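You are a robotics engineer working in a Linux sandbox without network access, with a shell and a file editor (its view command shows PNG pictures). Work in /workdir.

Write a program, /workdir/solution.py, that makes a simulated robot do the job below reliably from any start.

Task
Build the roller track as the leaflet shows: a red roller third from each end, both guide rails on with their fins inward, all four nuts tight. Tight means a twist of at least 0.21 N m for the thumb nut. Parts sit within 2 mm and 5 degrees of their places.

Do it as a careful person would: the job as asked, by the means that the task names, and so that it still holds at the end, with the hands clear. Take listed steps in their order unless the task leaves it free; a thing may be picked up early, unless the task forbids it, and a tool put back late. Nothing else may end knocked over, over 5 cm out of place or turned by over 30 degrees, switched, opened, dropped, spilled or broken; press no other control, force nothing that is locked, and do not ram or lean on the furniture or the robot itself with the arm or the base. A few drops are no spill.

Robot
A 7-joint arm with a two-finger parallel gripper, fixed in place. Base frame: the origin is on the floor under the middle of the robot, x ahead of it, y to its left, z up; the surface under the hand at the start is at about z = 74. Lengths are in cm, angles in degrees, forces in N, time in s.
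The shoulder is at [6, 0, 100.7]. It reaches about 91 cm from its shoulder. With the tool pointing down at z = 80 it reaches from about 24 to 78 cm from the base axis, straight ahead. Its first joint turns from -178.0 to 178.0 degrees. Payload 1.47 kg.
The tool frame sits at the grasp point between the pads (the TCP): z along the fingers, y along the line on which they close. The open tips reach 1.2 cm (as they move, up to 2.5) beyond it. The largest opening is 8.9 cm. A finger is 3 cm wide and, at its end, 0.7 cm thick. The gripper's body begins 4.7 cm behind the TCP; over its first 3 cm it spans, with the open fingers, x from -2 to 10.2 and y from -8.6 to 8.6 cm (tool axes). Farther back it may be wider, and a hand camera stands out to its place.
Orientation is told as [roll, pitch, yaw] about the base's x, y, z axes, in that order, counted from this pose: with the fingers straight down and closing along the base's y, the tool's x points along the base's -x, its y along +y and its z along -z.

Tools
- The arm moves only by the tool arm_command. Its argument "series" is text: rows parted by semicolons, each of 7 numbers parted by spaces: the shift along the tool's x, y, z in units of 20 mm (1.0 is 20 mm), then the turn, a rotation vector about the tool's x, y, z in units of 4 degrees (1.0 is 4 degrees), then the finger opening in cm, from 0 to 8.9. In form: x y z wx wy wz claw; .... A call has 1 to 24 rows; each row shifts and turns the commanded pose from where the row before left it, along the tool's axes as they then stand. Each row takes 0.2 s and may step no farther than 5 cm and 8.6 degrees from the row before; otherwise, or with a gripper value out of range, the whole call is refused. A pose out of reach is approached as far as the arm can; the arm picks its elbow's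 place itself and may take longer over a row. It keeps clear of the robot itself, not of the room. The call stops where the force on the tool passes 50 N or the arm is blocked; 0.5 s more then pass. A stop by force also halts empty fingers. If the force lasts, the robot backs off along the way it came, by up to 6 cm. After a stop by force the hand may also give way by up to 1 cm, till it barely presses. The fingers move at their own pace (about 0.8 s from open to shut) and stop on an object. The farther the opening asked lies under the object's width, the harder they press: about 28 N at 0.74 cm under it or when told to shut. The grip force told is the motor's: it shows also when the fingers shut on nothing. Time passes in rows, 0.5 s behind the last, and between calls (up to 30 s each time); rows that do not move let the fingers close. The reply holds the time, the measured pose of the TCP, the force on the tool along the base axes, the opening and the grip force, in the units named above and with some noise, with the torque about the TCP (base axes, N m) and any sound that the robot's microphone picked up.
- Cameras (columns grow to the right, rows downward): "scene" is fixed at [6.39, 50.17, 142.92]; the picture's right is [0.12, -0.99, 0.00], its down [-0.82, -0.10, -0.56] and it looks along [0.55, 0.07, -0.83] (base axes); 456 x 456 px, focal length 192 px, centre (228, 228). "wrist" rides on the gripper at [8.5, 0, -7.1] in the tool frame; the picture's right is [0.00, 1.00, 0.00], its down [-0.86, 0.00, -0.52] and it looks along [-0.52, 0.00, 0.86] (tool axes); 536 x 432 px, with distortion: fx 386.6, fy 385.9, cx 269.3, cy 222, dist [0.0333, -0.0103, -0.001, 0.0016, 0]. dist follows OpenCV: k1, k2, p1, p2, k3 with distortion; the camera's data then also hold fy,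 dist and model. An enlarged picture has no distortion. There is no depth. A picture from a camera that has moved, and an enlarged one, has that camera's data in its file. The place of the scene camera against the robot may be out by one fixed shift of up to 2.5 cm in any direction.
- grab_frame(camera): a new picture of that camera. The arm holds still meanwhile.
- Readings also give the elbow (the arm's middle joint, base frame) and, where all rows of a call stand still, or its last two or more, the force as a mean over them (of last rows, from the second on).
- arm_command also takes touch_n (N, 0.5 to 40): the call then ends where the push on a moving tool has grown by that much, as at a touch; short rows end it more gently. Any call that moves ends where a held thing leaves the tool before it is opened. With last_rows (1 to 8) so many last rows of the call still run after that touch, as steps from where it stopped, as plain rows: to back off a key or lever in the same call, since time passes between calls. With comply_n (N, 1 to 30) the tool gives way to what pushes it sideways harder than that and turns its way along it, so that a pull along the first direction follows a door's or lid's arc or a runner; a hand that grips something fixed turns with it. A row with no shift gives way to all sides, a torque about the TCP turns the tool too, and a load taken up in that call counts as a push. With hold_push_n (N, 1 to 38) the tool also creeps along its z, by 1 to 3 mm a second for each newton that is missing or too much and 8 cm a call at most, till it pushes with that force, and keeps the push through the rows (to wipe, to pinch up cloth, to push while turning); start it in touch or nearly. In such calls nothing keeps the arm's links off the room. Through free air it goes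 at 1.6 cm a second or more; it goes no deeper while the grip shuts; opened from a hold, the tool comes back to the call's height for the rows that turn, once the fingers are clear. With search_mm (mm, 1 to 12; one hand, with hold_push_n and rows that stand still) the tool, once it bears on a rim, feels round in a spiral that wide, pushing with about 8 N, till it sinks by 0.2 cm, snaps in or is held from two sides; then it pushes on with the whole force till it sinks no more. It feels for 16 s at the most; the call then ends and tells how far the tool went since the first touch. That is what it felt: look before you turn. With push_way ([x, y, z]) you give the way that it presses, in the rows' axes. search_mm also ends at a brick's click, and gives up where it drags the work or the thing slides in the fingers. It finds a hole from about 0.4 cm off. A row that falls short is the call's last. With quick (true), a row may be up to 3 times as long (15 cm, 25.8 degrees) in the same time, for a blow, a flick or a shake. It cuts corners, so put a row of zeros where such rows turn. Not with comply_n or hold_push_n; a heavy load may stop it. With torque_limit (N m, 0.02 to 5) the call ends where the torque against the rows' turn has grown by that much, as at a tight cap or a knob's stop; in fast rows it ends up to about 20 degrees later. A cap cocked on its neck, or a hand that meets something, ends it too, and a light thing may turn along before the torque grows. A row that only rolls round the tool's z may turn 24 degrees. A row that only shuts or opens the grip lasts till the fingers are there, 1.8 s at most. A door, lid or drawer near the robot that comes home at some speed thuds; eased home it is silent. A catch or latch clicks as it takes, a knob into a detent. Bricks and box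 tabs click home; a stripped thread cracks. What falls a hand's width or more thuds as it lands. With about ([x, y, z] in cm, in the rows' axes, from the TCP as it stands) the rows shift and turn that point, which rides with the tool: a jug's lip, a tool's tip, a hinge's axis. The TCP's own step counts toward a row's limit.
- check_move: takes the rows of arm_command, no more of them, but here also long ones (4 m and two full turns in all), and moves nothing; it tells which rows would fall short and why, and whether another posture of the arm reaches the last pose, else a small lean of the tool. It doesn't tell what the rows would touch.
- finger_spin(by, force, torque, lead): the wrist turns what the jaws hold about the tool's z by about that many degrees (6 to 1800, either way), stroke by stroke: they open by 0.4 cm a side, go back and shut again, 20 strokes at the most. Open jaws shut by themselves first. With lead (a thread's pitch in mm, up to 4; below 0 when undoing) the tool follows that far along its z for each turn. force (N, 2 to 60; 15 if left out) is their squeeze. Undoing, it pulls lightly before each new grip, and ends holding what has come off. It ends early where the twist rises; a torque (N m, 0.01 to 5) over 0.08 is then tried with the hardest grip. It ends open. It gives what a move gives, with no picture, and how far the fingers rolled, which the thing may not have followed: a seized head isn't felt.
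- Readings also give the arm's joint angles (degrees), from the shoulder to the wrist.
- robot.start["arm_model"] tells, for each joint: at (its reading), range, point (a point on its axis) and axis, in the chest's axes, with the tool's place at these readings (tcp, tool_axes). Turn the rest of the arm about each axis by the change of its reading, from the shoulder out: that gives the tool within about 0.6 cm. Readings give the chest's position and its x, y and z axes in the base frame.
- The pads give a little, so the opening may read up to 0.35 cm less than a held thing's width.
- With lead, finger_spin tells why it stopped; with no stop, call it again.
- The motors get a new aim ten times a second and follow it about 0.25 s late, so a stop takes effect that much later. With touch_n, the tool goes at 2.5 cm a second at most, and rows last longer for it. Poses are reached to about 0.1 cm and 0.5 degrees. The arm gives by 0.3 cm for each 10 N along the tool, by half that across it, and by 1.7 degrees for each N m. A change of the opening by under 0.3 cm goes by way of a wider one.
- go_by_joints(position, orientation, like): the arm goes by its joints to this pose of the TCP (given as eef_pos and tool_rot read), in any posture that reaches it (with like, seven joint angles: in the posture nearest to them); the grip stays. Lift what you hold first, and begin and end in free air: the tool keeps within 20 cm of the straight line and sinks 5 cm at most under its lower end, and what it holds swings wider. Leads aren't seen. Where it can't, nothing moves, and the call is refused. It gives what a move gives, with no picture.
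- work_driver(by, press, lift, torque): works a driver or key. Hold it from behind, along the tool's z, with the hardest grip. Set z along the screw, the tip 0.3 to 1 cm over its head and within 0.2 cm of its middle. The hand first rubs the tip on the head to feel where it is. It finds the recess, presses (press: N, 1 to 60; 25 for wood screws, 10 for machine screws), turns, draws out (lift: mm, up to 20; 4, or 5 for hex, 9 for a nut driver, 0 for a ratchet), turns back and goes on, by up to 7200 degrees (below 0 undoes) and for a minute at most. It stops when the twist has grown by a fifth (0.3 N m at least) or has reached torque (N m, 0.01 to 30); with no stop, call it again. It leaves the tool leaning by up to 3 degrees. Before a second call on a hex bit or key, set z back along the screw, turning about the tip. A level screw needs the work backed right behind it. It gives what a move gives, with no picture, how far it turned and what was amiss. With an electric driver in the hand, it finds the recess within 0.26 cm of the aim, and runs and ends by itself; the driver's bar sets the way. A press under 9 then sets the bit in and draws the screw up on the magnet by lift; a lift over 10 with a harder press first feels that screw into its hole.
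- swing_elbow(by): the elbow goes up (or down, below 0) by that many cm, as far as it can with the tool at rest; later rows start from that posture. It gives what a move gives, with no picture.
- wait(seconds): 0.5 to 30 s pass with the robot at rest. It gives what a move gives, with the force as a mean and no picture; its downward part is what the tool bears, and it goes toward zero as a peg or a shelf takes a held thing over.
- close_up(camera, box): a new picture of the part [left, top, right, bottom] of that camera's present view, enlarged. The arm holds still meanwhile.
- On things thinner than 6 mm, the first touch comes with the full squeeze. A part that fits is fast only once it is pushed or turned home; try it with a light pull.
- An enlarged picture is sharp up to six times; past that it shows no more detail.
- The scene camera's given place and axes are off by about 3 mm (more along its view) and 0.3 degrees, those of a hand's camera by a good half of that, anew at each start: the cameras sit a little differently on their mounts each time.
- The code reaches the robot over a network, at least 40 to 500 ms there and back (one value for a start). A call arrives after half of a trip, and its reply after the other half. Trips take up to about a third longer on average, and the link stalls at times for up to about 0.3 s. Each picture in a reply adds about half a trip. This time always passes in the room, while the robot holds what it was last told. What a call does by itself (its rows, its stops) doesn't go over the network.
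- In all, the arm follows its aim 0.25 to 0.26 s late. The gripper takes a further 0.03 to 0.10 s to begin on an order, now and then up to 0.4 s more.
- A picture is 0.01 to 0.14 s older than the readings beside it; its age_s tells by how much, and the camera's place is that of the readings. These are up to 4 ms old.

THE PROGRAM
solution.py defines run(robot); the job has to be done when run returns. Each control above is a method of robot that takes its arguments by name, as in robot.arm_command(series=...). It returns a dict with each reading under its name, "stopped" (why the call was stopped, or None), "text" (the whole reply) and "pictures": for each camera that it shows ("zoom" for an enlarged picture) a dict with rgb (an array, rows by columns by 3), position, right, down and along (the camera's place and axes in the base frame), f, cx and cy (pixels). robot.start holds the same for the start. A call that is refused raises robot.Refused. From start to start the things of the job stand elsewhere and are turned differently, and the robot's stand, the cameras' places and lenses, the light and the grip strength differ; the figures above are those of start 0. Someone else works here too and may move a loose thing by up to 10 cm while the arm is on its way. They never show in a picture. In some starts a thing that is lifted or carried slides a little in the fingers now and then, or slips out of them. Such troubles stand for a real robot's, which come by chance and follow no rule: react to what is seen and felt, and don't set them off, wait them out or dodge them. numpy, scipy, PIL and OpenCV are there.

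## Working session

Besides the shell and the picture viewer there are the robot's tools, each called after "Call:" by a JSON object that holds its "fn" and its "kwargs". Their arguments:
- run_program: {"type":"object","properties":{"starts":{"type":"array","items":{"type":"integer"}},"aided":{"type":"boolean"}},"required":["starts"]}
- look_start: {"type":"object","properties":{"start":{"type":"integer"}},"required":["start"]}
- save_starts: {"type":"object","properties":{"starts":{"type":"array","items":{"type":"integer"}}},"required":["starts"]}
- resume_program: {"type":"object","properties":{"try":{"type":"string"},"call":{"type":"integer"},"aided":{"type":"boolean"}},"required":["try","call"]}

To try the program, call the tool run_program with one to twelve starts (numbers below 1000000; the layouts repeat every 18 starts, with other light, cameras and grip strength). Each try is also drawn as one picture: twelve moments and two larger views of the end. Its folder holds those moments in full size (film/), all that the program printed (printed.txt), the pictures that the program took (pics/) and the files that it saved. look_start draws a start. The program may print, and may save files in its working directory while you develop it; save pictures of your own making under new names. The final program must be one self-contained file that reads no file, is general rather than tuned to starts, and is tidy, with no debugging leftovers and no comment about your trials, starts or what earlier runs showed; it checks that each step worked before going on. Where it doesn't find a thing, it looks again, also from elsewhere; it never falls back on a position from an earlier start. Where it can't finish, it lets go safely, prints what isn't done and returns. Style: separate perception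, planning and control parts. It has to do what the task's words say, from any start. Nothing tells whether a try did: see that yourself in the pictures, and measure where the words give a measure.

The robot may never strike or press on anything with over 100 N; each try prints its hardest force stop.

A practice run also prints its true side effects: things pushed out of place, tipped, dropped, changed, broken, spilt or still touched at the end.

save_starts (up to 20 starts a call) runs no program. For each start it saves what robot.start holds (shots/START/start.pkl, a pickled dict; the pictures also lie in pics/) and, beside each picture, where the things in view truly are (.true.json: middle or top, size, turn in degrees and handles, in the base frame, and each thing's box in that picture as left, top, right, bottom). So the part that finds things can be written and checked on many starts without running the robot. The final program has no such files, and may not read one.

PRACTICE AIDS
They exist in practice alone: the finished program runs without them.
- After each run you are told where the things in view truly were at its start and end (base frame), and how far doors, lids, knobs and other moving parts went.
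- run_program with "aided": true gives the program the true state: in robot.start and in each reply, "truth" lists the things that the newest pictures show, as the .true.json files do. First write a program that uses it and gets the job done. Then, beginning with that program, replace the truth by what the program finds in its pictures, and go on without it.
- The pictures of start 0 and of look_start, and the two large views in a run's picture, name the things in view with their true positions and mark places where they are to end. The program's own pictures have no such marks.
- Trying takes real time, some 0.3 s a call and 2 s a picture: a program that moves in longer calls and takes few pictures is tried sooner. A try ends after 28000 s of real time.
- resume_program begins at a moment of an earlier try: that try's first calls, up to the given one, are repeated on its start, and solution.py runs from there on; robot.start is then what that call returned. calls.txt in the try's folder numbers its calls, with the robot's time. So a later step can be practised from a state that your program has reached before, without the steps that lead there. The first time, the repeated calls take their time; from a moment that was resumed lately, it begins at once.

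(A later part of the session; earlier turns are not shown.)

```bash
cd /workdir/dev; cat src/p3_plan.py src/p4_control.py devfoot.py common.py
```

```text
# =============================================================================
# Planning
# =============================================================================

SHOULDER = np.array([6.0, 0.0, 100.7])
WRIST_BACK, WRIST_ASIDE = 24.7, 7.6        # from the TCP to the wrist's middle joint
UPPER_ARM, FOREARM, FOREARM_KINK = 29.8, 35.1, 12.75
SAFE_HEIGHT = 10.5                 # of the TCP above the bench: fingers and what they hold clear the frame
MOST_TWIST = 135                   # of the hand against the arm

ROLLER_DEPTH = 0.6                 # fingertips below a held roller's axis
FLOOR_GAP = 0.25                   # fingertips above what lies under them
FIN_GRIP_X = 8.0                   # near enough to the rail's end for the camera to see the hole

Grasp = namedtuple("Grasp", "tool opening cost")
Drag = namedtuple("Drag", "tool shift")


def places(frame):
    """The places to fill, stage by stage, in the leaflet's order."""
    def slots(kind, indices):
        return [Place(kind, frame @ flat_pose(SLOT_X[i], 0, SEAT_Z, 90), f"{kind.name} in slot {i + 1}") for i in indices]

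    sides = {"near": -1, "far": 1}
    black = sorted(set(range(len(SLOT_X))) - set(RED_SLOTS), key=lambda i: abs(SLOT_X[i]))
    return [slots(RED_ROLLER, RED_SLOTS), slots(BLACK_ROLLER, black),
            [Place(RAIL, frame @ flat_pose(0, side * STUD_Y, FRAME_TOP, 90 + 90 * side), f"{name} guide rail")
             for name, side in sides.items()],
            [Place(NUT, frame @ flat_pose(end * STUD_X, side * STUD_Y, FRAME_TOP + RAIL_THICKNESS, 0), f"{name} {hand} nut")
             for name, side in sides.items() for hand, end in (("left", -1), ("right", 1))]]


# ---- What the arm can do -----------------------------------------------------

def hand_rotation(camera_heading, lean=0.0):
    """The hand with its camera on the side of that heading, and its fingers leaning out towards it."""
    return turn("z", camera_heading + 180) @ turn("y", lean) @ HAND_DOWN


def bearing(point):
    return heading(point[:2] - SHOULDER[:2])


def twist(tool):
    """How far the camera's side of the hand is turned from pointing away from the robot."""
    return wrap(heading(tool[:3, 0]) - bearing(tool[:3, 3]))


def strain(tool):
    """A cost for the arm's posture at this pose: infinite out of reach, and high with the wrist straight."""
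    along = tool[:3, 2]
    wrist = tool[:3, 3] - WRIST_BACK * along - SHOULDER
    aside = wrist - along * (wrist @ along)
    wrist = wrist - WRIST_ASIDE * aside / np.linalg.norm(aside)
    stretch = np.linalg.norm(wrist)
    if not 14 < stretch < 63.3 or abs(twist(tool)) > MOST_TWIST:
        return np.inf
    droop = np.degrees(np.arccos((FOREARM ** 2 + stretch ** 2 - UPPER_ARM ** 2) / (2 * FOREARM * stretch))
                       - np.arcsin(wrist[2] / stretch)) + FOREARM_KINK
    forearm = turn("z", heading(wrist)) @ turn("y", droop)[:, 0]
    bend = np.degrees(np.arccos(np.clip(forearm @ along, -1, 1)))
    return max(0, 20 - bend) / 20 + (twist(tool) / 180) ** 2


def upright_posture(azimuth):
    return [azimuth, -20, 0, 120, 0, 50, 0]


def filled_box(solid, step):
    low, high = solid.min(axis=0), solid.max(axis=0)
    return box(*(np.linspace(a, b, int(np.ceil((b - a) / step)) + 1) for a, b in zip(low, high)))


@lru_cache(maxsize=None)
def hand_points(gap):
    """Points that fill the fingers, and points that fill the rest of the hand with its camera."""
    half = max(5.5, 4.15 + gap / 2)
    body = [box((-2, 2), (-half, half), (-4.7, -8)), box((-2, 10.2), (-5, 5), (-4.7, -12)),
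            box((-4.5, 4.5), (-6, 6), (-8, -26))]
    return (np.vstack([filled_box(solid, 0.5) for solid in finger_solids(gap)]),
            np.vstack([filled_box(solid, 2.0) for solid in body]))


def room(points, blocks):
    """The least distance between the points and the blocks."""
    middle = points.mean(axis=0)
    radius = np.linalg.norm(points - middle, axis=1).max()
    return min([block.distance(points).min() for block in blocks if block.distance(middle) < radius + 3], default=3.0)


def hand_room(tool, gap, blocks):
    fingers, body = (apply(tool, points) for points in hand_points(gap))
    return min(room(fingers, blocks), room(body, blocks) - 0.8)


def route(start, goal, gap, scene):
    """Poses that lead to the goal above the work, clear of the leaflet, and without winding up the wrist."""
    safe = scene.bench + SAFE_HEIGHT
    first, last = (raised(end, max(0, safe - end[2, 3])) for end in (start, goal))
    turning = twist(goal) - twist(start) + bearing(goal[:3, 3]) - bearing(start[:3, 3])
    shares = np.linspace(0, 1, 9)[1:-1]
    clearances = [hand_room(between(first, last, share), gap, scene.board()) for share in shares]
    ends = min(hand_room(end, gap, scene.board()) for end in (first, last))
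    if abs(turning) < 150 and min(clearances) > min(ends - 0.2, 1.5):
        return [first, last, goal]
    above = np.r_[scene.frame[:2, 3], max(first[2, 3], last[2, 3])]
    return [first, pose(above, hand_rotation(bearing(above) + (twist(start) + twist(goal)) / 2)), last, goal]


# ---- Where to look from ------------------------------------------------------

def camera_aimed_at(point, distance, rotation, mount):
    """The tool pose that puts the point in the middle of the picture."""
    return pose(point - rotation @ apply(mount, (0, 0, distance)), rotation)


def survey_pose(azimuth, radius=47, lean=38):
    return pose(SHOULDER + turn("z", azimuth) @ (radius, 0, 12), hand_rotation(azimuth, lean))


def viewpoint(point, distance, mount, scene, lean=22, swing=0):
    """A pose that shows the point from about that distance, lean and side, as the arm and the leaflet allow."""
    def cost(option):
        tool, other_lean = option
        return strain(tool) + abs(other_lean - lean) / 60 + max(0, 2 - hand_room(tool, OPEN, scene.board()))

    options = [(camera_aimed_at(point, distance, hand_rotation(bearing(point) + swing, other), mount), other)
               for other in range(-8, 65, 6)]
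    return min(options, key=cost)[0]


# ---- How to take hold --------------------------------------------------------

def above_floor(tool, gap, floor):
    """The pose, raised if need be till its fingers end at the height `floor`."""
    return raised(tool, max(0, floor - apply(tool, finger_corners(gap))[:, 2].min()))


def finger_corners(gap):
    return np.vstack(finger_solids(gap))


def at_tip(point, rotation, x=0.0):
    """The tool pose that brings the end of the shut fingers, `x` off their middle, to the point."""
    return pose(point - rotation @ (x, 0, TIP), rotation)


def along_part(part, end):
    """The hand upright over the part, with its camera towards that end."""
    return part.pose[:3, :3] @ hand_rotation(90 - 90 * end)


def roller_grasps(part, scene):
    for end, shift, lean, opening in product((1, -1), (0, 1.5, -1.5, 3), (0, 15, 30), (2.4, 1.9)):
        rotation = along_part(part, end) @ turn("y", lean)
        tool = at_tip(apply(part.pose, (end * shift, 0, -ROLLER_DEPTH)), rotation)
        yield Grasp(above_floor(tool, opening, scene.bench + 0.15), opening, abs(shift) / 2 + lean / 10 + 2.4 - opening)


def rail_grasps(part, scene):
    for end, lean, play in product((1, -1), (0, 6, -6, 12, -12, 18, -18), (0.6, 0.3)):
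        opening = FIN_THICKNESS + 2 * play + round(1.6 * abs(np.sin(np.radians(lean))), 1)
        spot = apply(part.pose, (end * FIN_GRIP_X, FIN_Y, RAIL_THICKNESS + FLOOR_GAP))
        tool = at_tip(spot, along_part(part, end) @ turn("x", lean))
        yield Grasp(above_floor(tool, opening, spot[2]), opening, abs(lean) / 6 + 0.6 - play)


def nut_grasps(part, scene):
    outward = bearing(part.pose[:3, 3])
    rotations = [(swing, 0) for swing in range(-120, 121, 10)] + list(product(range(-45, 46, 15), range(10, 61, 5)))
    for (swing, lean), play in product(rotations, (0.55, 0.3)):
        spot, opening = apply(part.pose, (0, 0, FLOOR_GAP)), 2 * (NUT_RADIUS + play)
        tool = at_tip(spot, part.pose[:3, :3] @ hand_rotation(outward + swing, lean), -0.8 * min(1, lean / 20))
        yield Grasp(above_floor(tool, opening, spot[2] - lean / 400), opening, (3 + lean / 8 if lean else 0) + 0.55 - play)


GRASPS = {RED_ROLLER: roller_grasps, BLACK_ROLLER: roller_grasps, RAIL: rail_grasps, NUT: nut_grasps}


def hover(tool, scene):
    return raised(tool, max(6.0, scene.bench + SAFE_HEIGHT - tool[2, 3]))


def choose_grasp(part, scene, blocks, bare=None, failed=(), least=0.1):
    """The easiest grasp with room for the hand, unlike the failed ones; `bare` tells the room on the bench."""
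    best = Grasp(None, None, np.inf)
    for grasp in sorted(GRASPS[part.kind](part, scene), key=lambda grasp: grasp.cost):
        cost = grasp.cost + strain(grasp.tool) + strain(hover(grasp.tool, scene))
        cost += sum(2 * (grasp.tool[:3, 1] @ tool[:3, 1]) ** 2 for tool in failed if spacing(tool, grasp.tool) < 2)
        if cost >= best.cost:
            continue
        space = hand_room(grasp.tool, grasp.opening, blocks)
        if space < least:
            continue
        if bare is not None:
            fingers = apply(grasp.tool, hand_points(grasp.opening)[0])
            space = min(space, bare(fingers[fingers[:, 2] < scene.bench + 2]).min())
        cost += 3 * max(0, 0.7 - space)
        if cost < best.cost:
            best = grasp._replace(cost=cost)
    return best if best.tool is not None else None


def pressing_poses(part):
    """Poses in which the shut fingers rest on the part."""
    if part.kind is RAIL:
        spot = (0, -0.7, RAIL_THICKNESS)
        rotations = [along_part(part, end) @ turn("x", lean) for lean in (0, 10, -10, 20, -20, 30, -30) for end in (1, -1)]
    else:
        spot = (0, 0, NUT_HEIGHT if part.kind is NUT else ROLLER_RADIUS)
        rotations = [hand_rotation(heading(part.pose[:3, 0]) + swing) for swing in range(0, 360, 45)]
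    for rotation in rotations:
        corners = box((-FINGER_HALF_WIDTH, FINGER_HALF_WIDTH), (-FINGER_THICKNESS, FINGER_THICKNESS), (TIP,)) @ rotation.T
        lowest = corners[corners[:, 2] < corners[:, 2].min() + 0.1].mean(axis=0)
        yield pose(apply(part.pose, spot) - lowest, rotation)


def choose_drag(part, scene):
    """The shortest slide under a fingertip that takes the part to where it can be grasped."""
    blocks = scene.obstacles(but=part)
    fin = part.kind.blocks(part.pose)[1:]
    outline_points = np.vstack([filled_box(solid, 0.7) for solid in part.kind.solids[:1]])
    squeeze = min(0.3, room(apply(part.pose, outline_points), blocks) - 0.05)
    tools = [tool for tool in pressing_poses(part) if strain(tool) + strain(hover(tool, scene)) < np.inf
             and hand_room(tool, 0, blocks + fin) > 0.05]
    across = heading(part.pose[:3, 1])
    for length, swing in product((1, 1.5, 2, 3, 4, 6, 8, 11), (0, 180, 45, -45, 135, -135, 90, -90)):
        shift = turn("z", across + swing) @ (length, 0, 0)
        steps = [shift * share for share in np.linspace(0, 1, int(length) + 2)[1:]]
        if any(room(apply(shifted(part.pose, step), outline_points), blocks) < squeeze for step in steps) \
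                or choose_grasp(part._replace(pose=shifted(part.pose, shift)), scene, blocks, least=0.6) is None:
            continue
        for tool in tools:
            if all(hand_room(shifted(tool, step), 0, blocks) > 0.05 and strain(shifted(tool, step)) < np.inf for step in steps):
                return Drag(tool, shift)
    return None


def choose_resting_place(part, grasp, scene, bare):
    """Where the hand can put down a nut that it holds leaning, so that it can take it again upright."""
    blocks, options = scene.obstacles(but=part), []
    for radius, swing, spin in product(np.arange(52, 70, 2.5), range(-24, 25, 3), (0, 30, -30)):
        spot = np.r_[(SHOULDER + turn("z", bearing(part.pose[:3, 3]) + swing) @ (radius, 0, 0))[:2], scene.bench]
        tool = flat_pose(*spot, swing + spin) @ pose(-part.pose[:3, 3]) @ grasp.tool
        space = min(bare(spot[None])[0], room(spot[None] + (0, 0, 0.5), blocks))
        if space > 2.4:
            upright = hover(at_tip(spot, hand_rotation(bearing(spot))), scene)
            options.append((strain(tool) + strain(hover(tool, scene)) + strain(upright) + max(0, 5 - bare(spot[None])[0])
                            + spacing(tool, grasp.tool) / 20, tool))
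    for cost, tool in sorted(options, key=lambda option: option[0]):
        if cost < np.inf and hand_room(tool, grasp.opening, blocks) > 1:
            return tool
    return None


def placing_pose(place, held, tool):
    """The tool pose that brings a part, held at `held` in the tool's axes, to the place."""
    if place.kind is NUT:
        rotation = hand_rotation(bearing(place.pose[:3, 3]))
        return pose(place.pose[:3, 3] - rotation @ held[:3, 3], rotation)
    options = [place.pose @ flat_pose(0, 0, 0, yaw) @ inverse(held) for yaw in ((0, 180) if place.kind in ROLLERS else (0,))]
    return min(options, key=lambda option: abs(twist(option)) + 0.01 * abs(twist(option) - twist(tool)))


# =============================================================================
# Control
# =============================================================================

class Arm:
    """Moves the hand between poses in the base frame and takes pictures."""

    def __init__(self, robot):
        self.robot = robot
        self.opening = OPEN
        self.correction = np.eye(4)
        self._read(robot.start)
        self.aim = self.tool.copy()
        self.mount = inverse(self.tool) @ camera_pose(robot.start["pictures"]["wrist"])

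    def _read(self, reply):
        self.reply = reply
        self.tool = pose(reply["eef_pos"], turn("xyz", reply["tool_rot"]) @ HAND_DOWN)
        self.gap, self.joints = reply["finger_gap"], reply["joint angles"]
        self.force = np.array(reply["force"])
        self.stopped = reply["stopped"]

    def _track(self, reply, aim):
        """Keeps the commanded pose, which the robot does not report, in step with the readings."""
        self._read(reply)
        miss = inverse(aim) @ self.tool
        miss = np.r_[miss[:3, 3], rotation_vector(miss[:3, :3])]
        if self.stopped or np.linalg.norm(miss[:3]) > 0.8 or np.linalg.norm(miss[3:]) > 2.0:
            self.aim = self.tool.copy()
            return False
        self.aim = aim
        return True

    def _rows(self, start, goal, step):
        """Rows along the straight line, each with the pose that it leads to."""
        shift = goal[:3, 3] - start[:3, 3]
        spin = rotation_vector(start[:3, :3].T @ goal[:3, :3])
        count = int(np.ceil(max(np.linalg.norm(shift) / step, np.linalg.norm(spin) / 8.0, 1e-6)))
        rows, here = [], start
        for _ in range(count):
            move = np.r_[here[:3, :3].T @ shift, spin] / count
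            here = here @ small_pose(move)
            rows.append((np.r_[move[:3] / 2, move[3:] / 4, self.opening], here))
        return rows

    def move(self, *goals, opening=None, step=4.0, rest=0, **options):
        """Goes straight from goal to goal; tells whether it got to the last."""
        if opening is not None:
            self.opening = opening
        rows, here = [], self.aim
        for goal in goals:
            rows += self._rows(here, goal, step)
            here = goal
        rows += self._rows(here, here, step) * rest
        for first in range(0, len(rows), 24):
            batch = rows[first:first + 24]
            series = "; ".join(" ".join(f"{number:.5f}" for number in row) for row, _ in batch)
            if not self._track(self.robot.arm_command(series=series, **options), batch[-1][1]):
                return False
        return True

    def grip(self, opening):
        self.move(self.aim, opening=opening)

    def wait(self, seconds=0.5):
        self._read(self.robot.wait(seconds=seconds))

    def swing(self, goal, posture):
        """Goes to the goal by the joints, in the posture nearest to the given one."""
        angles = Rotation.from_matrix(goal[:3, :3] @ HAND_DOWN).as_euler("xyz", degrees=True)
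        reply = self.robot.go_by_joints(position=goal[:3, 3].tolist(), orientation=angles.tolist(), like=list(posture))
        return self._track(reply, goal)

    def _view(self, picture):
        return View(picture, camera_pose(picture) @ self.correction, self.tool, self.gap)

    def look(self):
        return self._view(self.robot.grab_frame(camera="wrist")["pictures"]["wrist"])


# ---- development recorder ----
import pickle as _pk, time as _time
class _Rec:
    def __init__(s,robot):
        s.r=robot; s.start=robot.start; s.Refused=robot.Refused; s.n=0; s.log=open('log.txt','w'); s.last=robot.start; s.pics=[]
    def note(s,*a):
        print('#',*[np.round(x,3).tolist() if isinstance(x,(np.ndarray,float)) else x for x in a],file=s.log,flush=True)
    def __getattr__(s,name):
        f=getattr(s.r,name)
        def g(**k):
            s.n+=1
            try: r=f(**k)
            except s.Refused as e:
                print(s.n,name,'REFUSED',e,file=s.log,flush=True); raise
            kk={a:b for a,b in k.items() if a!='series'}
            if 'eef_pos' in r:
                s.last={a:b for a,b in r.items() if a not in('truth','pictures')}
                extra={a:b for a,b in r.items() if a not in ('truth','pictures','text','t','eef_pos','tool_rot','force','ft_torque','finger_gap','finger_force','joint angles','elbow','chest position','chest axes','stopped',"joints allow a turn about the tool's z of") and not a.startswith('stopped in')}
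                print(s.n,name[:6],len(k.get('series','').split(';')),kk or '','t',r['t'],r['eef_pos'],r['tool_rot'],'F',r['force'],'T',r['ft_torque'],'g',r['finger_gap'],r['finger_force'],'J',[round(x) for x in r['joint angles']],(r['stopped'] or '')[:90],extra or '',file=s.log,flush=True)
            else: print(s.n,name,kk,'' if r.get('pictures') else r['text'],file=s.log,flush=True)
            for p in r.get('pictures',{}).values():
                _pk.dump(dict(pic=p,read=s.last,n=s.n),open('p%04d.pkl'%s.n,'wb'))
            return r
        return g
_run=run
def run(robot):
    global REC
    REC=_Rec(robot); np.set_printoptions(suppress=True,linewidth=200)
    _run(REC)
import pickle,sys,glob,time,json
exec(''.join(open(f).read() for f in sorted(glob.glob('/workdir/dev/src/p*.py'))))
def mkview(s):
    r=s['read']; tool=pose(r['eef_pos'],Rotation.from_euler('xyz',r['tool_rot'],degrees=True).as_matrix()@HAND_DOWN)
    return View(s['pic'],camera_pose(s['pic']),tool,r['finger_gap'])
def survey(i): return [mkview(s) for s in pickle.load(open(f'/workdir/dev/survey/{i}.pkl','rb'))]
def truth(i):
    T={}
    for s in pickle.load(open(f'/workdir/dev/survey/{i}.pkl','rb')):
        for t in s['truth']: T[(t['name'],tuple(t['centre']))]=t
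    return list(T.values())
def draw(view,pts,sc=1,im=None,col=(255,0,255),camera=None):
    if im is None: im=cv2.resize(np.uint8(view.rgb[:,:,::-1]),None,fx=sc,fy=sc,interpolation=cv2.INTER_CUBIC)
    for u,v in (view.project(pts,camera)+.5)*sc-.5:
        if 0<=u<im.shape[1]-1 and 0<=v<im.shape[0]-1: im[int(round(v)),int(round(u))]=col
    return im
def tile(ims,cols,out='/workdir/dev/v.png'):
    H=max(i.shape[0] for i in ims);W=max(i.shape[1] for i in ims)
    M=np.zeros(((len(ims)+cols-1)//cols*H,cols*W,3),np.uint8)
    for k,i in enumerate(ims): M[k//cols*H:k//cols*H+i.shape[0],k%cols*W:k%cols*W+i.shape[1]]=i
    cv2.imwrite(out,M)
np.set_printoptions(suppress=True,linewidth=200)
def pics(run): return [pickle.load(open(f,'rb')) for f in sorted(glob.glob(f'/workdir/runs/{run}/p0*.pkl'))]
```

```bash
cd /workdir/dev; cat x_m.py t_hand.py t_scene.py t_plan.py; cut -c1-420 ../runs/012_start2/log.txt | tail -90
```

```text
def run(robot):
    arm=Arm(robot)
    arm.swing(survey_pose(-5),upright_posture(-5)); arm.wait()
    V=[arm.look()]
    frame,_,fit=fit_frame(V,frame_candidates(V)[0],[4,2,1.5])
    if frame[:2,1]@(frame[:2,3]-SHOULDER[:2])<0: frame=frame@flat_pose(0,0,0,180)
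    az=heading(frame[:,1]); V=[]
    for h,lean,d in [(0,25,32),(80,0,28),(0,0,28),(-80,0,28)]:
        arm.move(camera_aimed_at(apply(frame,(0,3,FRAME_TOP)),d,hand_rotation(az+h,lean),arm.mount)); arm.wait(); V.append(arm.look())
    frame,arm.correction,fit=fit_frame(V,frame,[10,5,2,1.5],0.25); REC.note(frame[:3,3],heading(frame[:,0]),fit)
    _pk.dump((frame,arm.correction),open('cal.pkl','wb'))
    def settle(goal):
        arm.move(goal,rest=1)
        for k in range(4):
            e=goal[:3,3]-arm.tool[:3,3]
            if np.linalg.norm(e[:2])<0.04: break
            arm.move(shifted(arm.aim,e),rest=1)
    # roller
    g=pose((39.9,14.6,75.6+1.9),hand_rotation(1))
    arm.move(camera_aimed_at(np.array([39.9,14.6,75.6]),25,hand_rotation(20,10),arm.mount)); arm.wait(); arm.look()
    settle(raised(g,7)); arm.look(); arm.grip(2.6); arm.look()
    settle(raised(g,1.8)); arm.move(g,step=0.5,touch_n=5); arm.grip(0); arm.look(); arm.move(raised(g,7)); arm.look()
    t=pose(apply(frame,(SLOT_X[2],0,SEAT_Z+1.9)),hand_rotation(az))
    arm.move(raised(t,5.5)); settle(raised(t,2)); arm.look()
    arm.move(raised(arm.aim,-2.5),step=0.2,touch_n=3); REC.note('roller z',apply(inverse(frame),arm.tool[:3,3])); arm.look()
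    arm.grip(1.9); arm.move(raised(arm.aim,5)); arm.grip(OPEN); arm.look()
    # rail: far one, centre 62.7,-5, yaw 90, fin at +x
    arm.move(camera_aimed_at(np.array([60,-5,75.]),30,hand_rotation(-5,25),arm.mount)); arm.wait(); arm.look()
    g=pose((62.7+1.2-0.325,-5+3,74+0.7+2.5),hand_rotation(90))
    arm.move(raised(g,7)); settle(raised(g,7)); arm.look(); arm.grip(3.0); 
    settle(raised(g,2.2)); arm.move(g,step=0.5,touch_n=5); arm.grip(0); arm.look(); arm.move(raised(g,7)); arm.wait(1); arm.look()
    t=pose(apply(frame,(-3,-STUD_Y+FIN_Y,FRAME_TOP+0.7+2.5)),hand_rotation(az+90))
    arm.move(raised(t,3.4)); settle(raised(t,1.8)); arm.look()
    arm.move(raised(arm.aim,-2.3),step=0.15,touch_n=3); REC.note('rail z',apply(inverse(frame),arm.tool[:3,3])); arm.look()
    arm.grip(1.6); arm.move(raised(arm.aim,5)); arm.grip(OPEN); 
    arm.move(camera_aimed_at(apply(frame,(0,-5,FRAME_TOP)),30,hand_rotation(az,0),arm.mount)); arm.wait(); arm.look()
    # nut
    g=pose((55.4,24.4,74+0.25+2.5),hand_rotation(26))
    arm.move(camera_aimed_at(np.array([55.4,24.4,75]),22,hand_rotation(26,20),arm.mount)); arm.wait(); arm.look()
    settle(raised(g,6)); arm.look(); arm.grip(4.2); settle(raised(g,1.8)); arm.move(g,step=0.5,touch_n=5); arm.grip(0); arm.look(); arm.move(raised(g,7)); arm.wait(1); arm.look()
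    t=pose(apply(frame,(-STUD_X,STUD_Y,STUD_TOP+0.25+2.5)),hand_rotation(az))
    arm.move(raised(t,2)); settle(raised(t,0.6)); arm.look()
    arm.move(raised(arm.aim,-1.5),step=0.15,touch_n=3); REC.note('nut z',apply(inverse(frame),arm.tool[:3,3])); arm.look()
    for k in range(4):
        r=robot.finger_spin(by=1800,torque=0.3,lead=1.0); arm._read(r); arm.aim=arm.tool.copy(); print(r['text']); arm.look()
        if r['stopped']: break
    arm.opening=4.2; arm.move(raised(arm.aim,6)); arm.look()
from common import *
run='012_start2'
frame,corr=pickle.load(open(f'../runs/{run}/cal.pkl','rb'))
P={s['n']:s for s in pics(run)}
def V(n):
    v=mkview(P[n]); v.camera=v.camera@corr; return v
ims=[]
def show(kind,ns,guess,spread=None,reaches=(12,6,3,1.5),hand=False,crop=None):
    vs=[V(n) for n in ns]
    g=[vs[0].tool@q if hand else q for q in guess]
    t0=time.time(); p,f=fit_part(kind,vs,g,spread,reaches)
    q=inverse(vs[0].tool)@p if hand else p
    print(kind.name,ns,q[:3,3].round(3),'d',f.values.round(2),'sup',round(f.support,2),round(f.error,2),'gen',[kind.genuine(v,p) for v in vs],round(time.time()-t0,2))
    if crop:
        im=draw(vs[-1],apply(p,kind.edges(vs[-1],p).points)[vs[-1].shows(apply(p,kind.edges(vs[-1],p).points))],2); x,y=crop; ims.append(im[2*y:2*y+500,2*x:2*x+500])
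    return p
r=flat_pose(39.9,14.6,75.6,1)
show(ROLLER,[18],[r]);show(ROLLER,[24],[r]);show(ROLLER,[18,24],[r]);show(ROLLER,[32],[r])
r=flat_pose(39.9,17.9,75.6,1)
show(ROLLER,[18],[r]);show(ROLLER,[24],[r]);show(ROLLER,[18,24],[r])
for n in(32,34,41,43): show(ROLLER,[n],[pose((x,0,1.88),HAND_DOWN) for x in(-.6,0,.6)],(.5,.05,.4,0,4,.3),(20,10,5,2,1.5),True,(140,40) if n==41 else None)
p=show(ROLLER,[47],[frame@flat_pose(SLOT_X[2],0,2.9,90)]); print((inverse(frame)@p)[:3,3])
p=show(ROLLER,[47,77],[frame@flat_pose(SLOT_X[2],0,2.9,90)]); print((inverse(frame)@p)[:3,3])
n=flat_pose(55.4,24.4,74,0)
show(NUT,[80],[n],crop=(100,100));show(NUT,[86],[n]);show(NUT,[80,86],[n]);show(NUT,[80,86],[n],(1,1,1,10,10,0))
for k in(95,98,105,107): 
    show(NUT,[k],[pose((0,0,2.8),HAND_DOWN)],(.5,.03,0,0,0,0),(12,6,3,1.5),True)
    show(NUT,[k],[pose((0,0,2.8),HAND_DOWN)],(.5,.03,.3,0,6,0),(12,6,3,1.5),True,(140,180) if k==105 else None)
p=show(NUT,[115],[frame@flat_pose(-14.5,7.3,4.05,0)],crop=(140,50)); print((inverse(frame)@p)[:3,3])
p=show(NUT,[113,115],[frame@flat_pose(-14.5,7.3,4.05,0)]); print((inverse(frame)@p)[:3,3])
r=flat_pose(62.7-.3,-5,74,-90)
show(RAIL,[50],[r],crop=(40,100));show(RAIL,[54],[r]);show(RAIL,[50,54],[r])
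for k in(63,66,69): show(RAIL,[k],[pose((3,-FIN_Y,3.17),turn('z',180)@HAND_DOWN@turn('z',180)@turn('z',0))],(.5,.1,.3,2,2,.5),(12,6,3,1.5),True,(140,0) if k==69 else None)
p=show(RAIL,[77],[frame@flat_pose(0,-7.3,3.6,0)],crop=(20,130)); print((inverse(frame)@p)[:3,3])
tile(ims,3)
from common import *
F=pickle.load(open('frames.pkl','rb'))
nm={'red roller':'brake roller','black roller':'roller','rail':'guide rail','nut':'thumb nut'}
def getframe(i):
    f=F[i].copy()
    if f[:2,1]@(f[:2,3]-SHOULDER[:2])<0: f=f@flat_pose(0,0,0,180)
    f[2,3]=74; return f
out={}
for i in eval(sys.argv[1]):
    f=getframe(i); V=survey(i); az=bearing(f[:3,3]); V.sort(key=lambda v:abs(bearing(v.tool[:3,3])-az)); t0=time.time()
    S=Scene(f); S.leaflet=find_leaflet(V[:3],f)
    for v in V[:3]:
        v.screens=S.screens(); S.update(v,(RED_ROLLER,BLACK_ROLLER,RAIL,NUT))
    msg=[]
    for kind in (RED_ROLLER,BLACK_ROLLER,RAIL,NUT):
        T=[t['centre'] for t in truth(i) if t['name']==nm[kind.name]]; P=S.loose(kind)
        D=np.array([[np.hypot(*(apply(p.pose,kind.centre)[:2]-t[:2])) for t in T] for p in P]).reshape(len(P),len(T))
        msg.append(f"{kind.name[:4]} {len(P)}/{len(T)} {D.min(1)[D.min(1)<2].max():.1f}")
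        msg+=[f"FALSE{p.pose[:3,3].round(0)}{p.shown:.1f}" for p,d in zip(P,D.min(1)) if d>=2]+[f"MISS{t}" for t,d in zip(T,D.min(0)) if d>=2]
    print(i,*msg,round(time.time()-t0,1),flush=True)
    pickle.dump((f,S.leaflet,[(p.kind.name,p.pose,p.shown) for p in S.parts]),open(f'survey/scene{i}.pkl','wb'))
from common import *
K={k.name:k for k in (RED_ROLLER,BLACK_ROLLER,RAIL,NUT)}
for i in eval(sys.argv[1]):
    f,l,parts=pickle.load(open(f'survey/scene{i}.pkl','rb')); S=Scene(f); S.leaflet=l
    S.parts=[Part(K[n],p,s) for n,p,s in parts if s>.85 or n=='rail' and s>.62]
    out=[]; t0=time.time()
    for kind in (RED_ROLLER,BLACK_ROLLER,RAIL,NUT):
        for p in sorted(S.loose(kind),key=lambda p:spacing(p.pose,f)*(-1 if kind is RAIL else 1)):
            g=choose_grasp(p,S,S.obstacles(but=p))
            if g is None:
                d=choose_drag(p,S); out.append(f'{kind.name}:DRAG {None if d is None else (f[:3,:3].T@d.shift).round(1)} {None if d is None else round(tilt(d.tool@pose(rotation=HAND_DOWN)))}')
            elif kind not in ROLLERS or g.cost>1.6:
                out.append(f'{kind.name[:4]} r{spacing(p.pose,pose(SHOULDER)):.0f} lean{tilt(g.tool@pose(rotation=HAND_DOWN)):.0f} tw{twist(g.tool):.0f} room{hand_room(g.tool,g.opening,S.obstacles(but=p)):.1f} c{g.cost:.1f};')
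            S.forget(p)
    print(i,*out,round(time.time()-t0,1),flush=True)
29 arm_co 2  t 40.9 [39.89, 14.6, 79.4] [0.1, 0.0, -178.8] F [0.7, -0.7, 0.2] T [0.0, 0.01, -0.01] g 2.54 0.1 J [44, 1, -20, 150, 0, 30, 22]  
30 arm_co 4 {'touch_n': 5} t 42.5 [39.88, 14.57, 77.44] [0.2, -0.1, -178.9] F [-0.8, -0.3, 0.1] T [0.01, 0.0, 0.03] g 2.54 0.1 J [44, 4, -20, 150, 3, 26, 20]  
31 arm_co 1  t 43.9 [39.9, 14.58, 77.47] [0.2, -0.1, -178.9] F [-0.4, -0.3, 0.0] T [0.01, -0.01, -0.02] g 1.36 28.1 J [44, 4, -20, 150, 3, 26, 20]  {'mean force': [-0.13, -0.1, -0.06]}
32 grab_frame {'camera': 'wrist'} 
33 arm_co 2  t 45.6 [39.79, 14.6, 84.42] [0.1, 0.0, -178.9] F [0.0, 0.1, -0.4] T [-0.03, 0.02, 0.02] g 1.36 27.6 J [43, -8, -20, 148, -4, 40, 26]  
34 grab_frame {'camera': 'wrist'} 
35 arm_co 4  t 47.8 [44.88, 1.46, 84.18] [-0.1, -0.1, -179.8] F [-0.2, -0.3, -0.6] T [-0.02, 0.01, 0.01] g 1.36 27.7 J [33, -4, -31, 144, -3, 40, 4]  
36 arm_co 2  t 48.9 [44.84, 1.56, 80.66] [-0.1, -0.1, -179.8] F [0.3, -1.0, 0.7] T [0.0, 0.0, 0.0] g 1.36 28.0 J [33, 2, -30, 145, 2, 33, 0]  
37 arm_co 2  t 50.1 [44.83, 1.55, 80.72] [-0.2, -0.1, -179.8] F [0.3, -0.2, -0.2] T [0.02, 0.0, 0.0] g 1.36 27.9 J [33, 2, -30, 145, 2, 33, 0]  
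38 arm_co 2  t 51.3 [44.66, 1.43, 80.82] [-0.2, -0.1, -179.8] F [0.3, 0.3, -1.3] T [-0.01, 0.03, 0.01] g 1.36 28.0 J [33, 1, -31, 146, 2, 33, 1]  
39 arm_co 2  t 52.5 [44.7, 1.51, 80.78] [-0.1, -0.1, -179.8] F [-0.3, -0.1, -1.0] T [0.01, 0.03, 0.0] g 1.36 27.5 J [33, 2, -30, 146, 2, 33, 1]  
40 arm_co 2  t 53.6 [44.8, 1.55, 80.8] [-0.1, -0.1, -179.8] F [-0.6, -0.1, 0.8] T [0.0, 0.04, 0.01] g 1.36 28.0 J [33, 2, -30, 145, 2, 33, 1]  
41 grab_frame {'camera': 'wrist'} 
42 arm_co 13 {'touch_n': 3} t 57.4 [44.8, 1.5, 78.67] [-0.1, -0.1, -179.9] F [0.6, -0.5, 0.1] T [0.02, 0.02, -0.05] g 1.36 27.5 J [32, 6, -30, 146, 6, 30, -2] stopped in row 13: the force on the tool changed by as much as was asked; the commanded po 
# roller z [-6.478, 0.03, 4.717]
43 grab_frame {'camera': 'wrist'} 
44 arm_co 1  t 59.0 [44.8, 1.53, 78.66] [-0.1, -0.1, -179.8] F [0.5, 0.4, 0.4] T [0.03, 0.02, -0.02] g 1.86 0.0 J [32, 6, -30, 146, 6, 30, -2]  {'mean force': [-0.11, 0.01, 0.25]}
45 arm_co 2  t 60.2 [44.85, 1.54, 83.66] [-0.1, 0.0, -179.9] F [-0.2, 0.4, -0.4] T [0.0, 0.01, 0.01] g 1.86 0.0 J [32, -3, -30, 144, -2, 39, 4]  
46 arm_co 1  t 61.8 [44.88, 1.55, 83.69] [-0.1, -0.1, -179.9] F [-0.4, 0.0, 0.3] T [-0.04, 0.02, -0.03] g 8.84 0.0 J [32, -3, -30, 144, -2, 39, 4]  {'mean force': [0.45, 0.18, 0.19]}
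47 grab_frame {'camera': 'wrist'} 
48 arm_co 5  t 64.0 [58.54, -4.72, 94.74] [0.0, 25.0, 175.1] F [-0.1, 0.0, 0.0] T [0.02, 0.02, -0.03] g 8.84 0.0 J [28, -2, -33, 132, -2, 25, 2]  
49 wait 1 {'seconds': 0.5} t 65.2 [58.52, -4.71, 94.7] [0.1, 25.1, 175.1] F [-0.3, -0.3, 0.3] T [0.0, 0.03, -0.04] g 8.84 0.0 J [28, -2, -33, 132, -3, 24, 2]  {'mean force': [0.03, 0.1, 0.07]}
50 grab_frame {'camera': 'wrist'} 
51 arm_co 13  t 69.0 [63.66, -1.98, 84.27] [0.0, -0.3, -90.1] F [-0.3, -0.3, 0.5] T [-0.03, -0.01, -0.04] g 8.84 0.2 J [16, 30, -21, 100, 12, 53, -100]  
52 arm_co 2  t 70.3 [63.66, -1.93, 84.17] [0.0, -0.3, -90.2] F [0.7, 0.2, -0.7] T [-0.02, -0.01, -0.03] g 8.84 0.1 J [16, 30, -21, 100, 12, 52, -100]  {'mean force': [-0.14, 0.43, -0.1]}
53 arm_co 2  t 71.5 [63.58, -2.03, 84.26] [0.0, -0.3, -90.2] F [-0.1, -0.3, -0.5] T [-0.01, 0.01, 0.02] g 8.84 0.1 J [16, 30, -21, 100, 12, 52, -100]  
54 grab_frame {'camera': 'wrist'} 
55 arm_co 1  t 73.5 [63.58, -2.03, 84.25] [0.0, -0.3, -90.2] F [1.2, -0.8, -0.8] T [-0.02, 0.0, 0.04] g 2.94 0.0 J [16, 30, -21, 100, 12, 52, -100]  {'mean force': [-0.13, 0.02, 0.12]}
56 arm_co 3  t 74.9 [63.59, -2.14, 79.45] [0.0, -0.3, -90.2] F [0.3, 0.4, -0.3] T [0.01, 0.02, -0.02] g 2.94 0.0 J [15, 34, -19, 102, 14, 47, -101]  
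57 arm_co 2  t 76.1 [63.59, -1.87, 79.4] [0.0, -0.3, -90.2] F [-0.2, 0.2, 0.4] T [0.01, -0.01, 0.05] g 2.94 0.2 J [15, 34, -19, 102, 14, 46, -101]  
58 arm_co 2  t 77.3 [63.54, -1.97, 79.38] [0.0, -0.3, -90.2] F [0.3, -0.1, 0.1] T [0.04, 0.03, -0.01] g 2.94 0.1 J [15, 34, -19, 102, 14, 46, -101]  
59 arm_co 2  t 78.5 [63.54, -1.97, 79.37] [0.0, -0.3, -90.2] F [0.4, -0.2, -0.1] T [0.02, 0.02, 0.01] g 2.94 0.0 J [15, 34, -19, 102, 14, 46, -101]  
60 arm_co 2  t 79.7 [63.65, -2.03, 79.46] [0.0, -0.3, -90.2] F [0.0, -0.3, 0.3] T [0.0, 0.0, 0.02] g 2.94 0.0 J [15, 34, -19, 102, 14, 47, -101]  
61 arm_co 5 {'touch_n': 5} t 81.5 [63.61, -2.06, 77.16] [0.0, -0.3, -90.2] F [0.5, -0.3, 0.1] T [-0.03, 0.01, 0.04] g 2.94 0.1 J [15, 37, -19, 102, 16, 44, -102]  
62 arm_co 1  t 82.9 [63.6, -2.06, 77.15] [0.0, -0.3, -90.2] F [-1.1, 0.0, -0.4] T [-0.19, 0.0, -0.04] g 0.7 27.6 J [15, 37, -19, 102, 16, 44, -102]  {'mean force': [0.09, 0.23, 0.01]}
63 grab_frame {'camera': 'wrist'} 
64 arm_co 2  t 84.6 [63.5, -1.98, 84.24] [-0.1, -0.2, -90.2] F [0.3, 0.1, -1.3] T [0.05, 0.01, -0.03] g 0.7 27.8 J [16, 30, -21, 100, 12, 52, -100]  
65 wait 1 {'seconds': 1} t 86.4 [63.51, -1.98, 84.23] [0.0, -0.2, -90.2] F [-0.2, 0.2, -1.9] T [0.08, 0.0, 0.03] g 0.7 27.6 J [16, 30, -21, 100, 12, 52, -100]  {'mean force': [-0.09, 0.14, -1.74]}
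66 grab_frame {'camera': 'wrist'} 
67 arm_co 7  t 89.1 [38.68, -2.07, 84.12] [-0.1, -0.2, -90.2] F [-0.5, -0.9, -1.4] T [0.04, -0.01, 0.01] g 0.7 27.8 J [21, -16, -25, 156, -11, 40, -85]  
68 arm_co 2  t 90.3 [38.68, -1.98, 82.49] [0.0, -0.2, -89.8] F [0.7, 0.0, -2.3] T [0.08, -0.02, -0.01] g 0.7 27.7 J [21, -14, -26, 156, -10, 36, -86]  
69 grab_frame {'camera': 'wrist'} 
70 arm_co 16 {'touch_n': 3} t 92.6 [38.68, -1.98, 82.09] [0.0, -0.2, -89.9] F [0.0, -0.4, -2.3] T [0.05, -0.01, 0.02] g 0.7 27.6 J [21, -13, -26, 157, -10, 35, -86] stopped in row 5: the force on the tool changed by as much as was asked; the commanded pos 
# rail z [-3.007, -6.095, 8.137]
71 grab_frame {'camera': 'wrist'} 
72 arm_co 1  t 94.2 [38.67, -1.98, 82.09] [0.0, -0.2, -89.8] F [-0.1, 0.2, -0.3] T [-0.01, -0.01, 0.01] g 1.57 0.1 J [21, -13, -26, 157, -10, 35, -86]  {'mean force': [-0.1, -0.24, -0.24]}
73 arm_co 2  t 95.4 [38.78, -1.98, 87.18] [0.1, -0.2, -89.8] F [-0.5, -0.6, 0.9] T [0.01, 0.02, -0.01] g 1.57 0.0 J [20, -21, -24, 153, -12, 47, -84]  
74 arm_co 1  t 97.2 [38.78, -1.98, 87.14] [0.0, -0.2, -89.8] F [-0.1, -0.5, -0.9] T [-0.01, 0.03, 0.01] g 8.84 0.1 J [20, -21, -24, 153, -12, 47, -84]  {'mean force': [0.15, -0.08, -0.08]}
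75 arm_co 12  t 100.3 [46.66, -4.86, 96.28] [0.0, 0.2, 180.0] F [0.5, 0.1, 0.1] T [-0.02, 0.03, 0.0] g 8.84 0.1 J [8, -12, -14, 130, -3, 61, -4]  
76 wait 1 {'seconds': 0.5} t 101.6 [46.65, -4.88, 96.29] [0.0, 0.2, -179.9] F [0.8, 0.0, 0.4] T [-0.01, 0.01, 0.02] g 8.84 0.0 J [8, -12, -14, 130, -3, 61, -4]  {'mean force': [0.23, 0.09, -0.05]}
77 grab_frame {'camera': 'wrist'} 
78 arm_co 8  t 104.5 [54.16, 23.99, 87.02] [0.1, 20.2, -154.0] F [0.2, -0.1, -0.5] T [-0.03, 0.01, -0.01] g 8.84 0.1 J [24, 10, 2, 130, -2, 20, 2]  
79 wait 1 {'seconds': 0.5} t 105.8 [54.1, 23.98, 86.98] [0.0, 20.2, -154.0] F [-0.5, -0.5, -0.1] T [0.05, 0.01, 0.0] g 8.84 0.1 J [24, 10, 2, 130, -1, 20, 2]  {'mean force': [0.12, 0.11, -0.04]}
80 grab_frame {'camera': 'wrist'} 
81 arm_co 4  t 107.8 [55.4, 24.47, 82.66] [0.0, 0.1, -154.0] F [-0.1, 0.8, 0.0] T [-0.03, 0.02, -0.02] g 8.84 0.1 J [24, 25, 2, 108, -1, 47, 1]  
82 arm_co 2  t 109.0 [55.47, 24.41, 82.81] [0.0, 0.1, -154.0] F [0.2, 0.4, 0.1] T [0.0, 0.0, -0.04] g 8.84 0.0 J [24, 25, 2, 108, -1, 47, 1]  
83 arm_co 2  t 110.2 [55.31, 24.37, 82.8] [0.0, 0.1, -154.0] F [-0.3, -0.4, 0.9] T [0.03, -0.01, 0.02] g 8.84 0.0 J [24, 25, 2, 108, -1, 47, 1]  
84 arm_co 2  t 111.4 [55.39, 24.28, 82.79] [0.0, 0.1, -154.0] F [-0.6, 0.3, 0.0] T [0.0, 0.0, -0.04] g 8.84 0.0 J [24, 25, 2, 108, -1, 47, 1]  
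85 arm_co 2  t 112.5 [55.36, 24.43, 82.69] [0.0, 0.1, -154.0] F [0.5, -0.7, 0.0] T [0.04, 0.0, -0.02] g 8.84 0.0 J [24, 25, 2, 108, -1, 47, 1]  
86 grab_frame {'camera': 'wrist'} 
87 arm_co 1  t 114.3 [55.36, 24.42, 82.7] [0.0, 0.1, -154.0] F [0.7, -0.4, -0.7] T [0.01, -0.02, 0.02] g 4.17 0.0 J [24, 25, 2, 108, -1, 47, 1]  {'mean force': [0.02, 0.09, 0.12]}
88 arm_co 3  t 115.7 [55.47, 24.41, 78.59] [0.0, 0.1, -154.0] F [-0.3, -0.3, 0.0] T [-0.03, 0.04, 0.0] g 4.17 0.1 J [24, 29, 2, 109, -2, 42, 1]  
89 arm_co 2  t 116.9 [55.31, 24.38, 78.57] [0.0, 0.1, -154.0] F [0.8, -0.2, -0.4] T [0.01, -0.01, -0.01] g 4.17 0.1 J [24, 29, 2, 109, -2, 41, 2]  
90 arm_co 2  t 118.0 [55.44, 24.41, 78.6] [0.0, 0.1, -154.0] F [0.3, 0.1, 0.4] T [0.01, -0.01, -0.01] g 4.17 0.0 J [24, 29, 2, 109, -2, 42, 1]  
91 arm_co 2  t 119.2 [55.4, 24.33, 78.57] [0.0, 0.1, -154.0] F [0.2, 0.8, -0.4] T [-0.03, 0.02, 0.0] g 4.17 0.1 J [24, 29, 2, 109, -2, 42, 1]  
92 arm_co 2  t 120.3 [55.47, 24.42, 78.6] [0.0, 0.1, -154.0] F [-0.4, -0.6, -0.2] T [0.0, 0.01, 0.0] g 4.17 0.1 J [24, 29, 2, 109, -2, 42, 1]  
93 arm_co 4 {'touch_n': 5} t 121.9 [55.37, 24.3, 76.79] [0.0, 0.1, -154.0] F [0.0, 0.3, -0.1] T [0.03, 0.03, 0.0] g 4.17 0.1 J [24, 31, 2, 109, -2, 39, 2]  
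94 arm_co 1  t 123.3 [55.35, 24.3, 76.8] [0.0, 0.1, -154.0] F [-0.5, 0.3, 0.8] T [-0.02, 0.02, -0.04] g 2.8 28.3 J [24, 31, 2, 109, -2, 39, 2]  {'mean force': [-0.37, 0.23, 0.35]}
95 grab_frame {'camera': 'wrist'} 
96 arm_co 2  t 125.0 [55.37, 24.46, 83.75] [0.0, 0.1, -154.0] F [-0.3, -0.4, 0.8] T [0.0, 0.01, -0.02] g 2.8 27.8 J [24, 24, 3, 108, -2, 48, 1]  
97 wait 1 {'seconds': 1} t 126.8 [55.38, 24.44, 83.73] [0.0, 0.1, -154.0] F [-0.5, -0.2, 0.3] T [-0.03, 0.0, 0.0] g 2.8 27.9 J [24, 24, 3, 108, -2, 48, 1]  {'mean force': [0.08, 0.09, -0.01]}
98 grab_frame {'camera': 'wrist'} 
99 arm_co 4  t 128.9 [51.95, 9.25, 83.92] [0.0, 0.1, -179.9] F [0.0, -0.9, 0.2] T [0.02, -0.02, -0.01] g 2.8 27.9 J [16, 10, -5, 127, 1, 42, 10]  
100 arm_co 2  t 130.1 [52.09, 9.3, 82.38] [0.1, -0.1, -179.8] F [1.1, 0.1, 0.4] T [-0.05, -0.02, 0.0] g 2.8 28.0 J [16, 12, -5, 127, 2, 40, 10]  
101 arm_co 2  t 131.3 [52.04, 9.6, 82.3] [0.0, -0.1, -179.8] F [-0.1, -0.9, 0.1] T [0.01, 0.03, -0.03] g 2.8 28.1 J [16, 12, -5, 127, 2, 40, 10]  
102 arm_co 2  t 132.5 [52.12, 9.54, 82.41] [0.0, -0.1, -179.8] F [-0.4, 0.7, -0.5] T [-0.01, 0.03, 0.03] g 2.8 27.7 J [16, 12, -5, 127, 2, 40, 10]  
103 arm_co 2  t 133.7 [51.98, 9.61, 82.24] [0.0, -0.1, -179.8] F [-0.6, -0.4, -0.2] T [-0.01, 0.0, 0.0] g 2.8 27.9 J [16, 12, -5, 128, 2, 40, 10]  
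104 arm_co 2  t 134.9 [52.07, 9.53, 82.23] [0.0, -0.1, -179.8] F [-0.6, 0.2, 0.0] T [0.04, 0.05, 0.03] g 2.8 28.1 J [16, 13, -5, 127, 2, 40, 10]  
105 grab_frame {'camera': 'wrist'} 
106 arm_co 10 {'touch_n': 3} t 137.5 [52.11, 9.46, 81.53] [0.0, -0.1, -179.8] F [-1.1, -0.5, 0.1] T [0.12, 0.06, -0.02] g 2.78 27.5 J [16, 14, -5, 128, 2, 39, 10] stopped in row 7: the force on the tool changed by as much as was asked; the commanded pos 
# nut z [-14.427, 7.352, 7.577]
107 grab_frame {'camera': 'wrist'} 
108 finger 1 {'by': 1800, 'torque': 0.3, 'lead': 1.0} t 199.9 [52.0, 9.47, 81.38] [-0.7, 0.7, 30.1] F [-0.8, -0.5, 0.5] T [0.01, -0.02, -0.01] g 4.16 0.2 J [29, 14, -17, 127, 5, 39, 158]  {'mean force': [0.04, -0.05, -0.06], 'fingers rolled': 1050.0, 'strokes': 7}
109 grab_frame {'camera': 'wrist'} 
110 finger 1 {'by': 1800, 'torque': 0.3, 'lead': 1.0} t 260.1 [52.13, 9.47, 81.2] [0.4, 1.0, 29.7] F [-0.1, -0.6, 0.3] T [0.0, -0.01, 0.0] g 4.12 0.0 J [28, 15, -16, 126, 6, 40, 157]  {'mean force': [0.14, -0.04, -0.17], 'fingers rolled': 900.0, 'strokes': 6}
111 grab_frame {'camera': 'wrist'} 
112 finger 1 {'by': 1800, 'torque': 0.3, 'lead': 1.0} t 302.6 [52.12, 9.49, 81.17] [-0.6, -0.1, -78.9] F [-0.3, -0.4, 0.2] T [0.0, 0.01, 0.0] g 4.07 0.0 J [-5, 15, 17, 127, -7, 40, -84] the twist at the wrist rose to the torque asked for {'mean force': [-0.21, -0.17, 0.13], 'fingers rolled': 208.0, 'strokes': 5}
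113 grab_frame {'camera': 'wrist'} 
114 arm_co 2  t 304.6 [52.03, 9.5, 87.12] [-0.6, -0.1, -78.8] F [-0.5, 0.7, 0.5] T [0.02, -0.06, -0.05] g 4.24 0.0 J [-6, 8, 18, 124, -3, 49, -87]  
115 grab_frame {'camera': 'wrist'} 
```

View /workdir/start0/pics/000_scene.png

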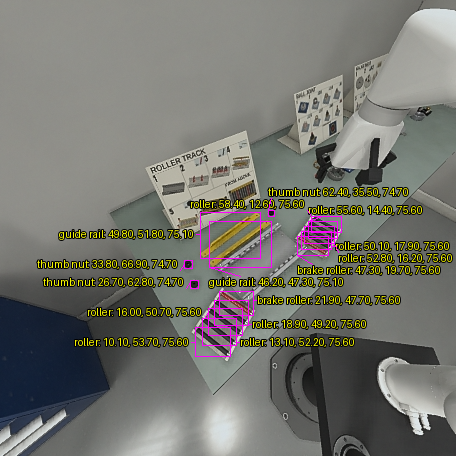

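```bash
cd /workdir; ls runs runs/012_start2 | head -80; cat runs/012_start2/printed.txt | head -60
```

```text
runs:
002_start1
003_start2
004_start2
005_start2
006_start2
007_start2
008_start0
008_start1
008_start2
008_start3
008_start4
008_start5
008_start6
008_start7
008_start8
009_start10
009_start11
009_start12
009_start13
009_start14
009_start15
009_start16
009_start17
009_start9
010_start2
010_start6
011_start17
012_start2

runs/012_start2:
cal.pkl
calls.txt
film
film.png
log.txt
p0003.pkl
p0006.pkl
p0009.pkl
p0012.pkl
p0015.pkl
p0018.pkl
p0024.pkl
p0026.pkl
p0032.pkl
p0034.pkl
p0041.pkl
p0043.pkl
p0047.pkl
p0050.pkl
p0054.pkl
p0063.pkl
p0066.pkl
p0069.pkl
p0071.pkl
p0077.pkl
p0080.pkl
p0086.pkl
p0095.pkl
p0098.pkl
p0105.pkl
p0107.pkl
p0109.pkl
p0111.pkl
p0113.pkl
p0115.pkl
pics
printed.txt
solution.py
t: 199.9
eef_pos: [52.0, 9.47, 81.38]
tool_rot: [-0.7, 0.7, 30.1]
force: [-0.8, -0.5, 0.5]
mean force: [0.04, -0.05, -0.06]
ft_torque: [0.01, -0.02, -0.01]
finger_gap: 4.16
finger_force: 0.2
joint angles: [29.1, 14.3, -17.3, 127.4, 5.2, 39.4, 158.1]
elbow: [17.25, 4.51, 128.08]
chest position: [0.0, -0.0, 100.7]
chest axes: [[1.0, 0.0, 0.0], [0.0, 1.0, 0.0], [0.0, 0.0, 1.0]]
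fingers rolled: 1050.0
strokes: 7
t: 260.1
eef_pos: [52.13, 9.47, 81.2]
tool_rot: [0.4, 1.0, 29.7]
force: [-0.1, -0.6, 0.3]
mean force: [0.14, -0.04, -0.17]
ft_torque: [0.0, -0.01, 0.0]
finger_gap: 4.12
finger_force: 0.0
joint angles: [27.5, 15.0, -16.1, 126.5, 6.5, 40.3, 157.2]
elbow: [17.56, 4.17, 127.98]
chest position: [0.0, -0.0, 100.7]
chest axes: [[1.0, 0.0, 0.0], [0.0, 1.0, 0.0], [0.0, 0.0, 1.0]]
fingers rolled: 900.0
strokes: 6
t: 302.6
eef_pos: [52.12, 9.49, 81.17]
tool_rot: [-0.6, -0.1, -78.9]
force: [-0.3, -0.4, 0.2]
mean force: [-0.21, -0.17, 0.13]
ft_torque: [0.0, 0.01, 0.0]
finger_gap: 4.07
finger_force: 0.0
joint angles: [-4.9, 14.8, 16.7, 127.0, -6.8, 39.5, -84.5]
elbow: [18.38, 0.42, 127.77]
chest position: [0.0, -0.0, 100.7]
chest axes: [[1.0, 0.0, 0.0], [0.0, 1.0, 0.0], [0.0, 0.0, 1.0]]
fingers rolled: 208.0
strokes: 5
stopped: the twist at the wrist rose to the torque asked for
```

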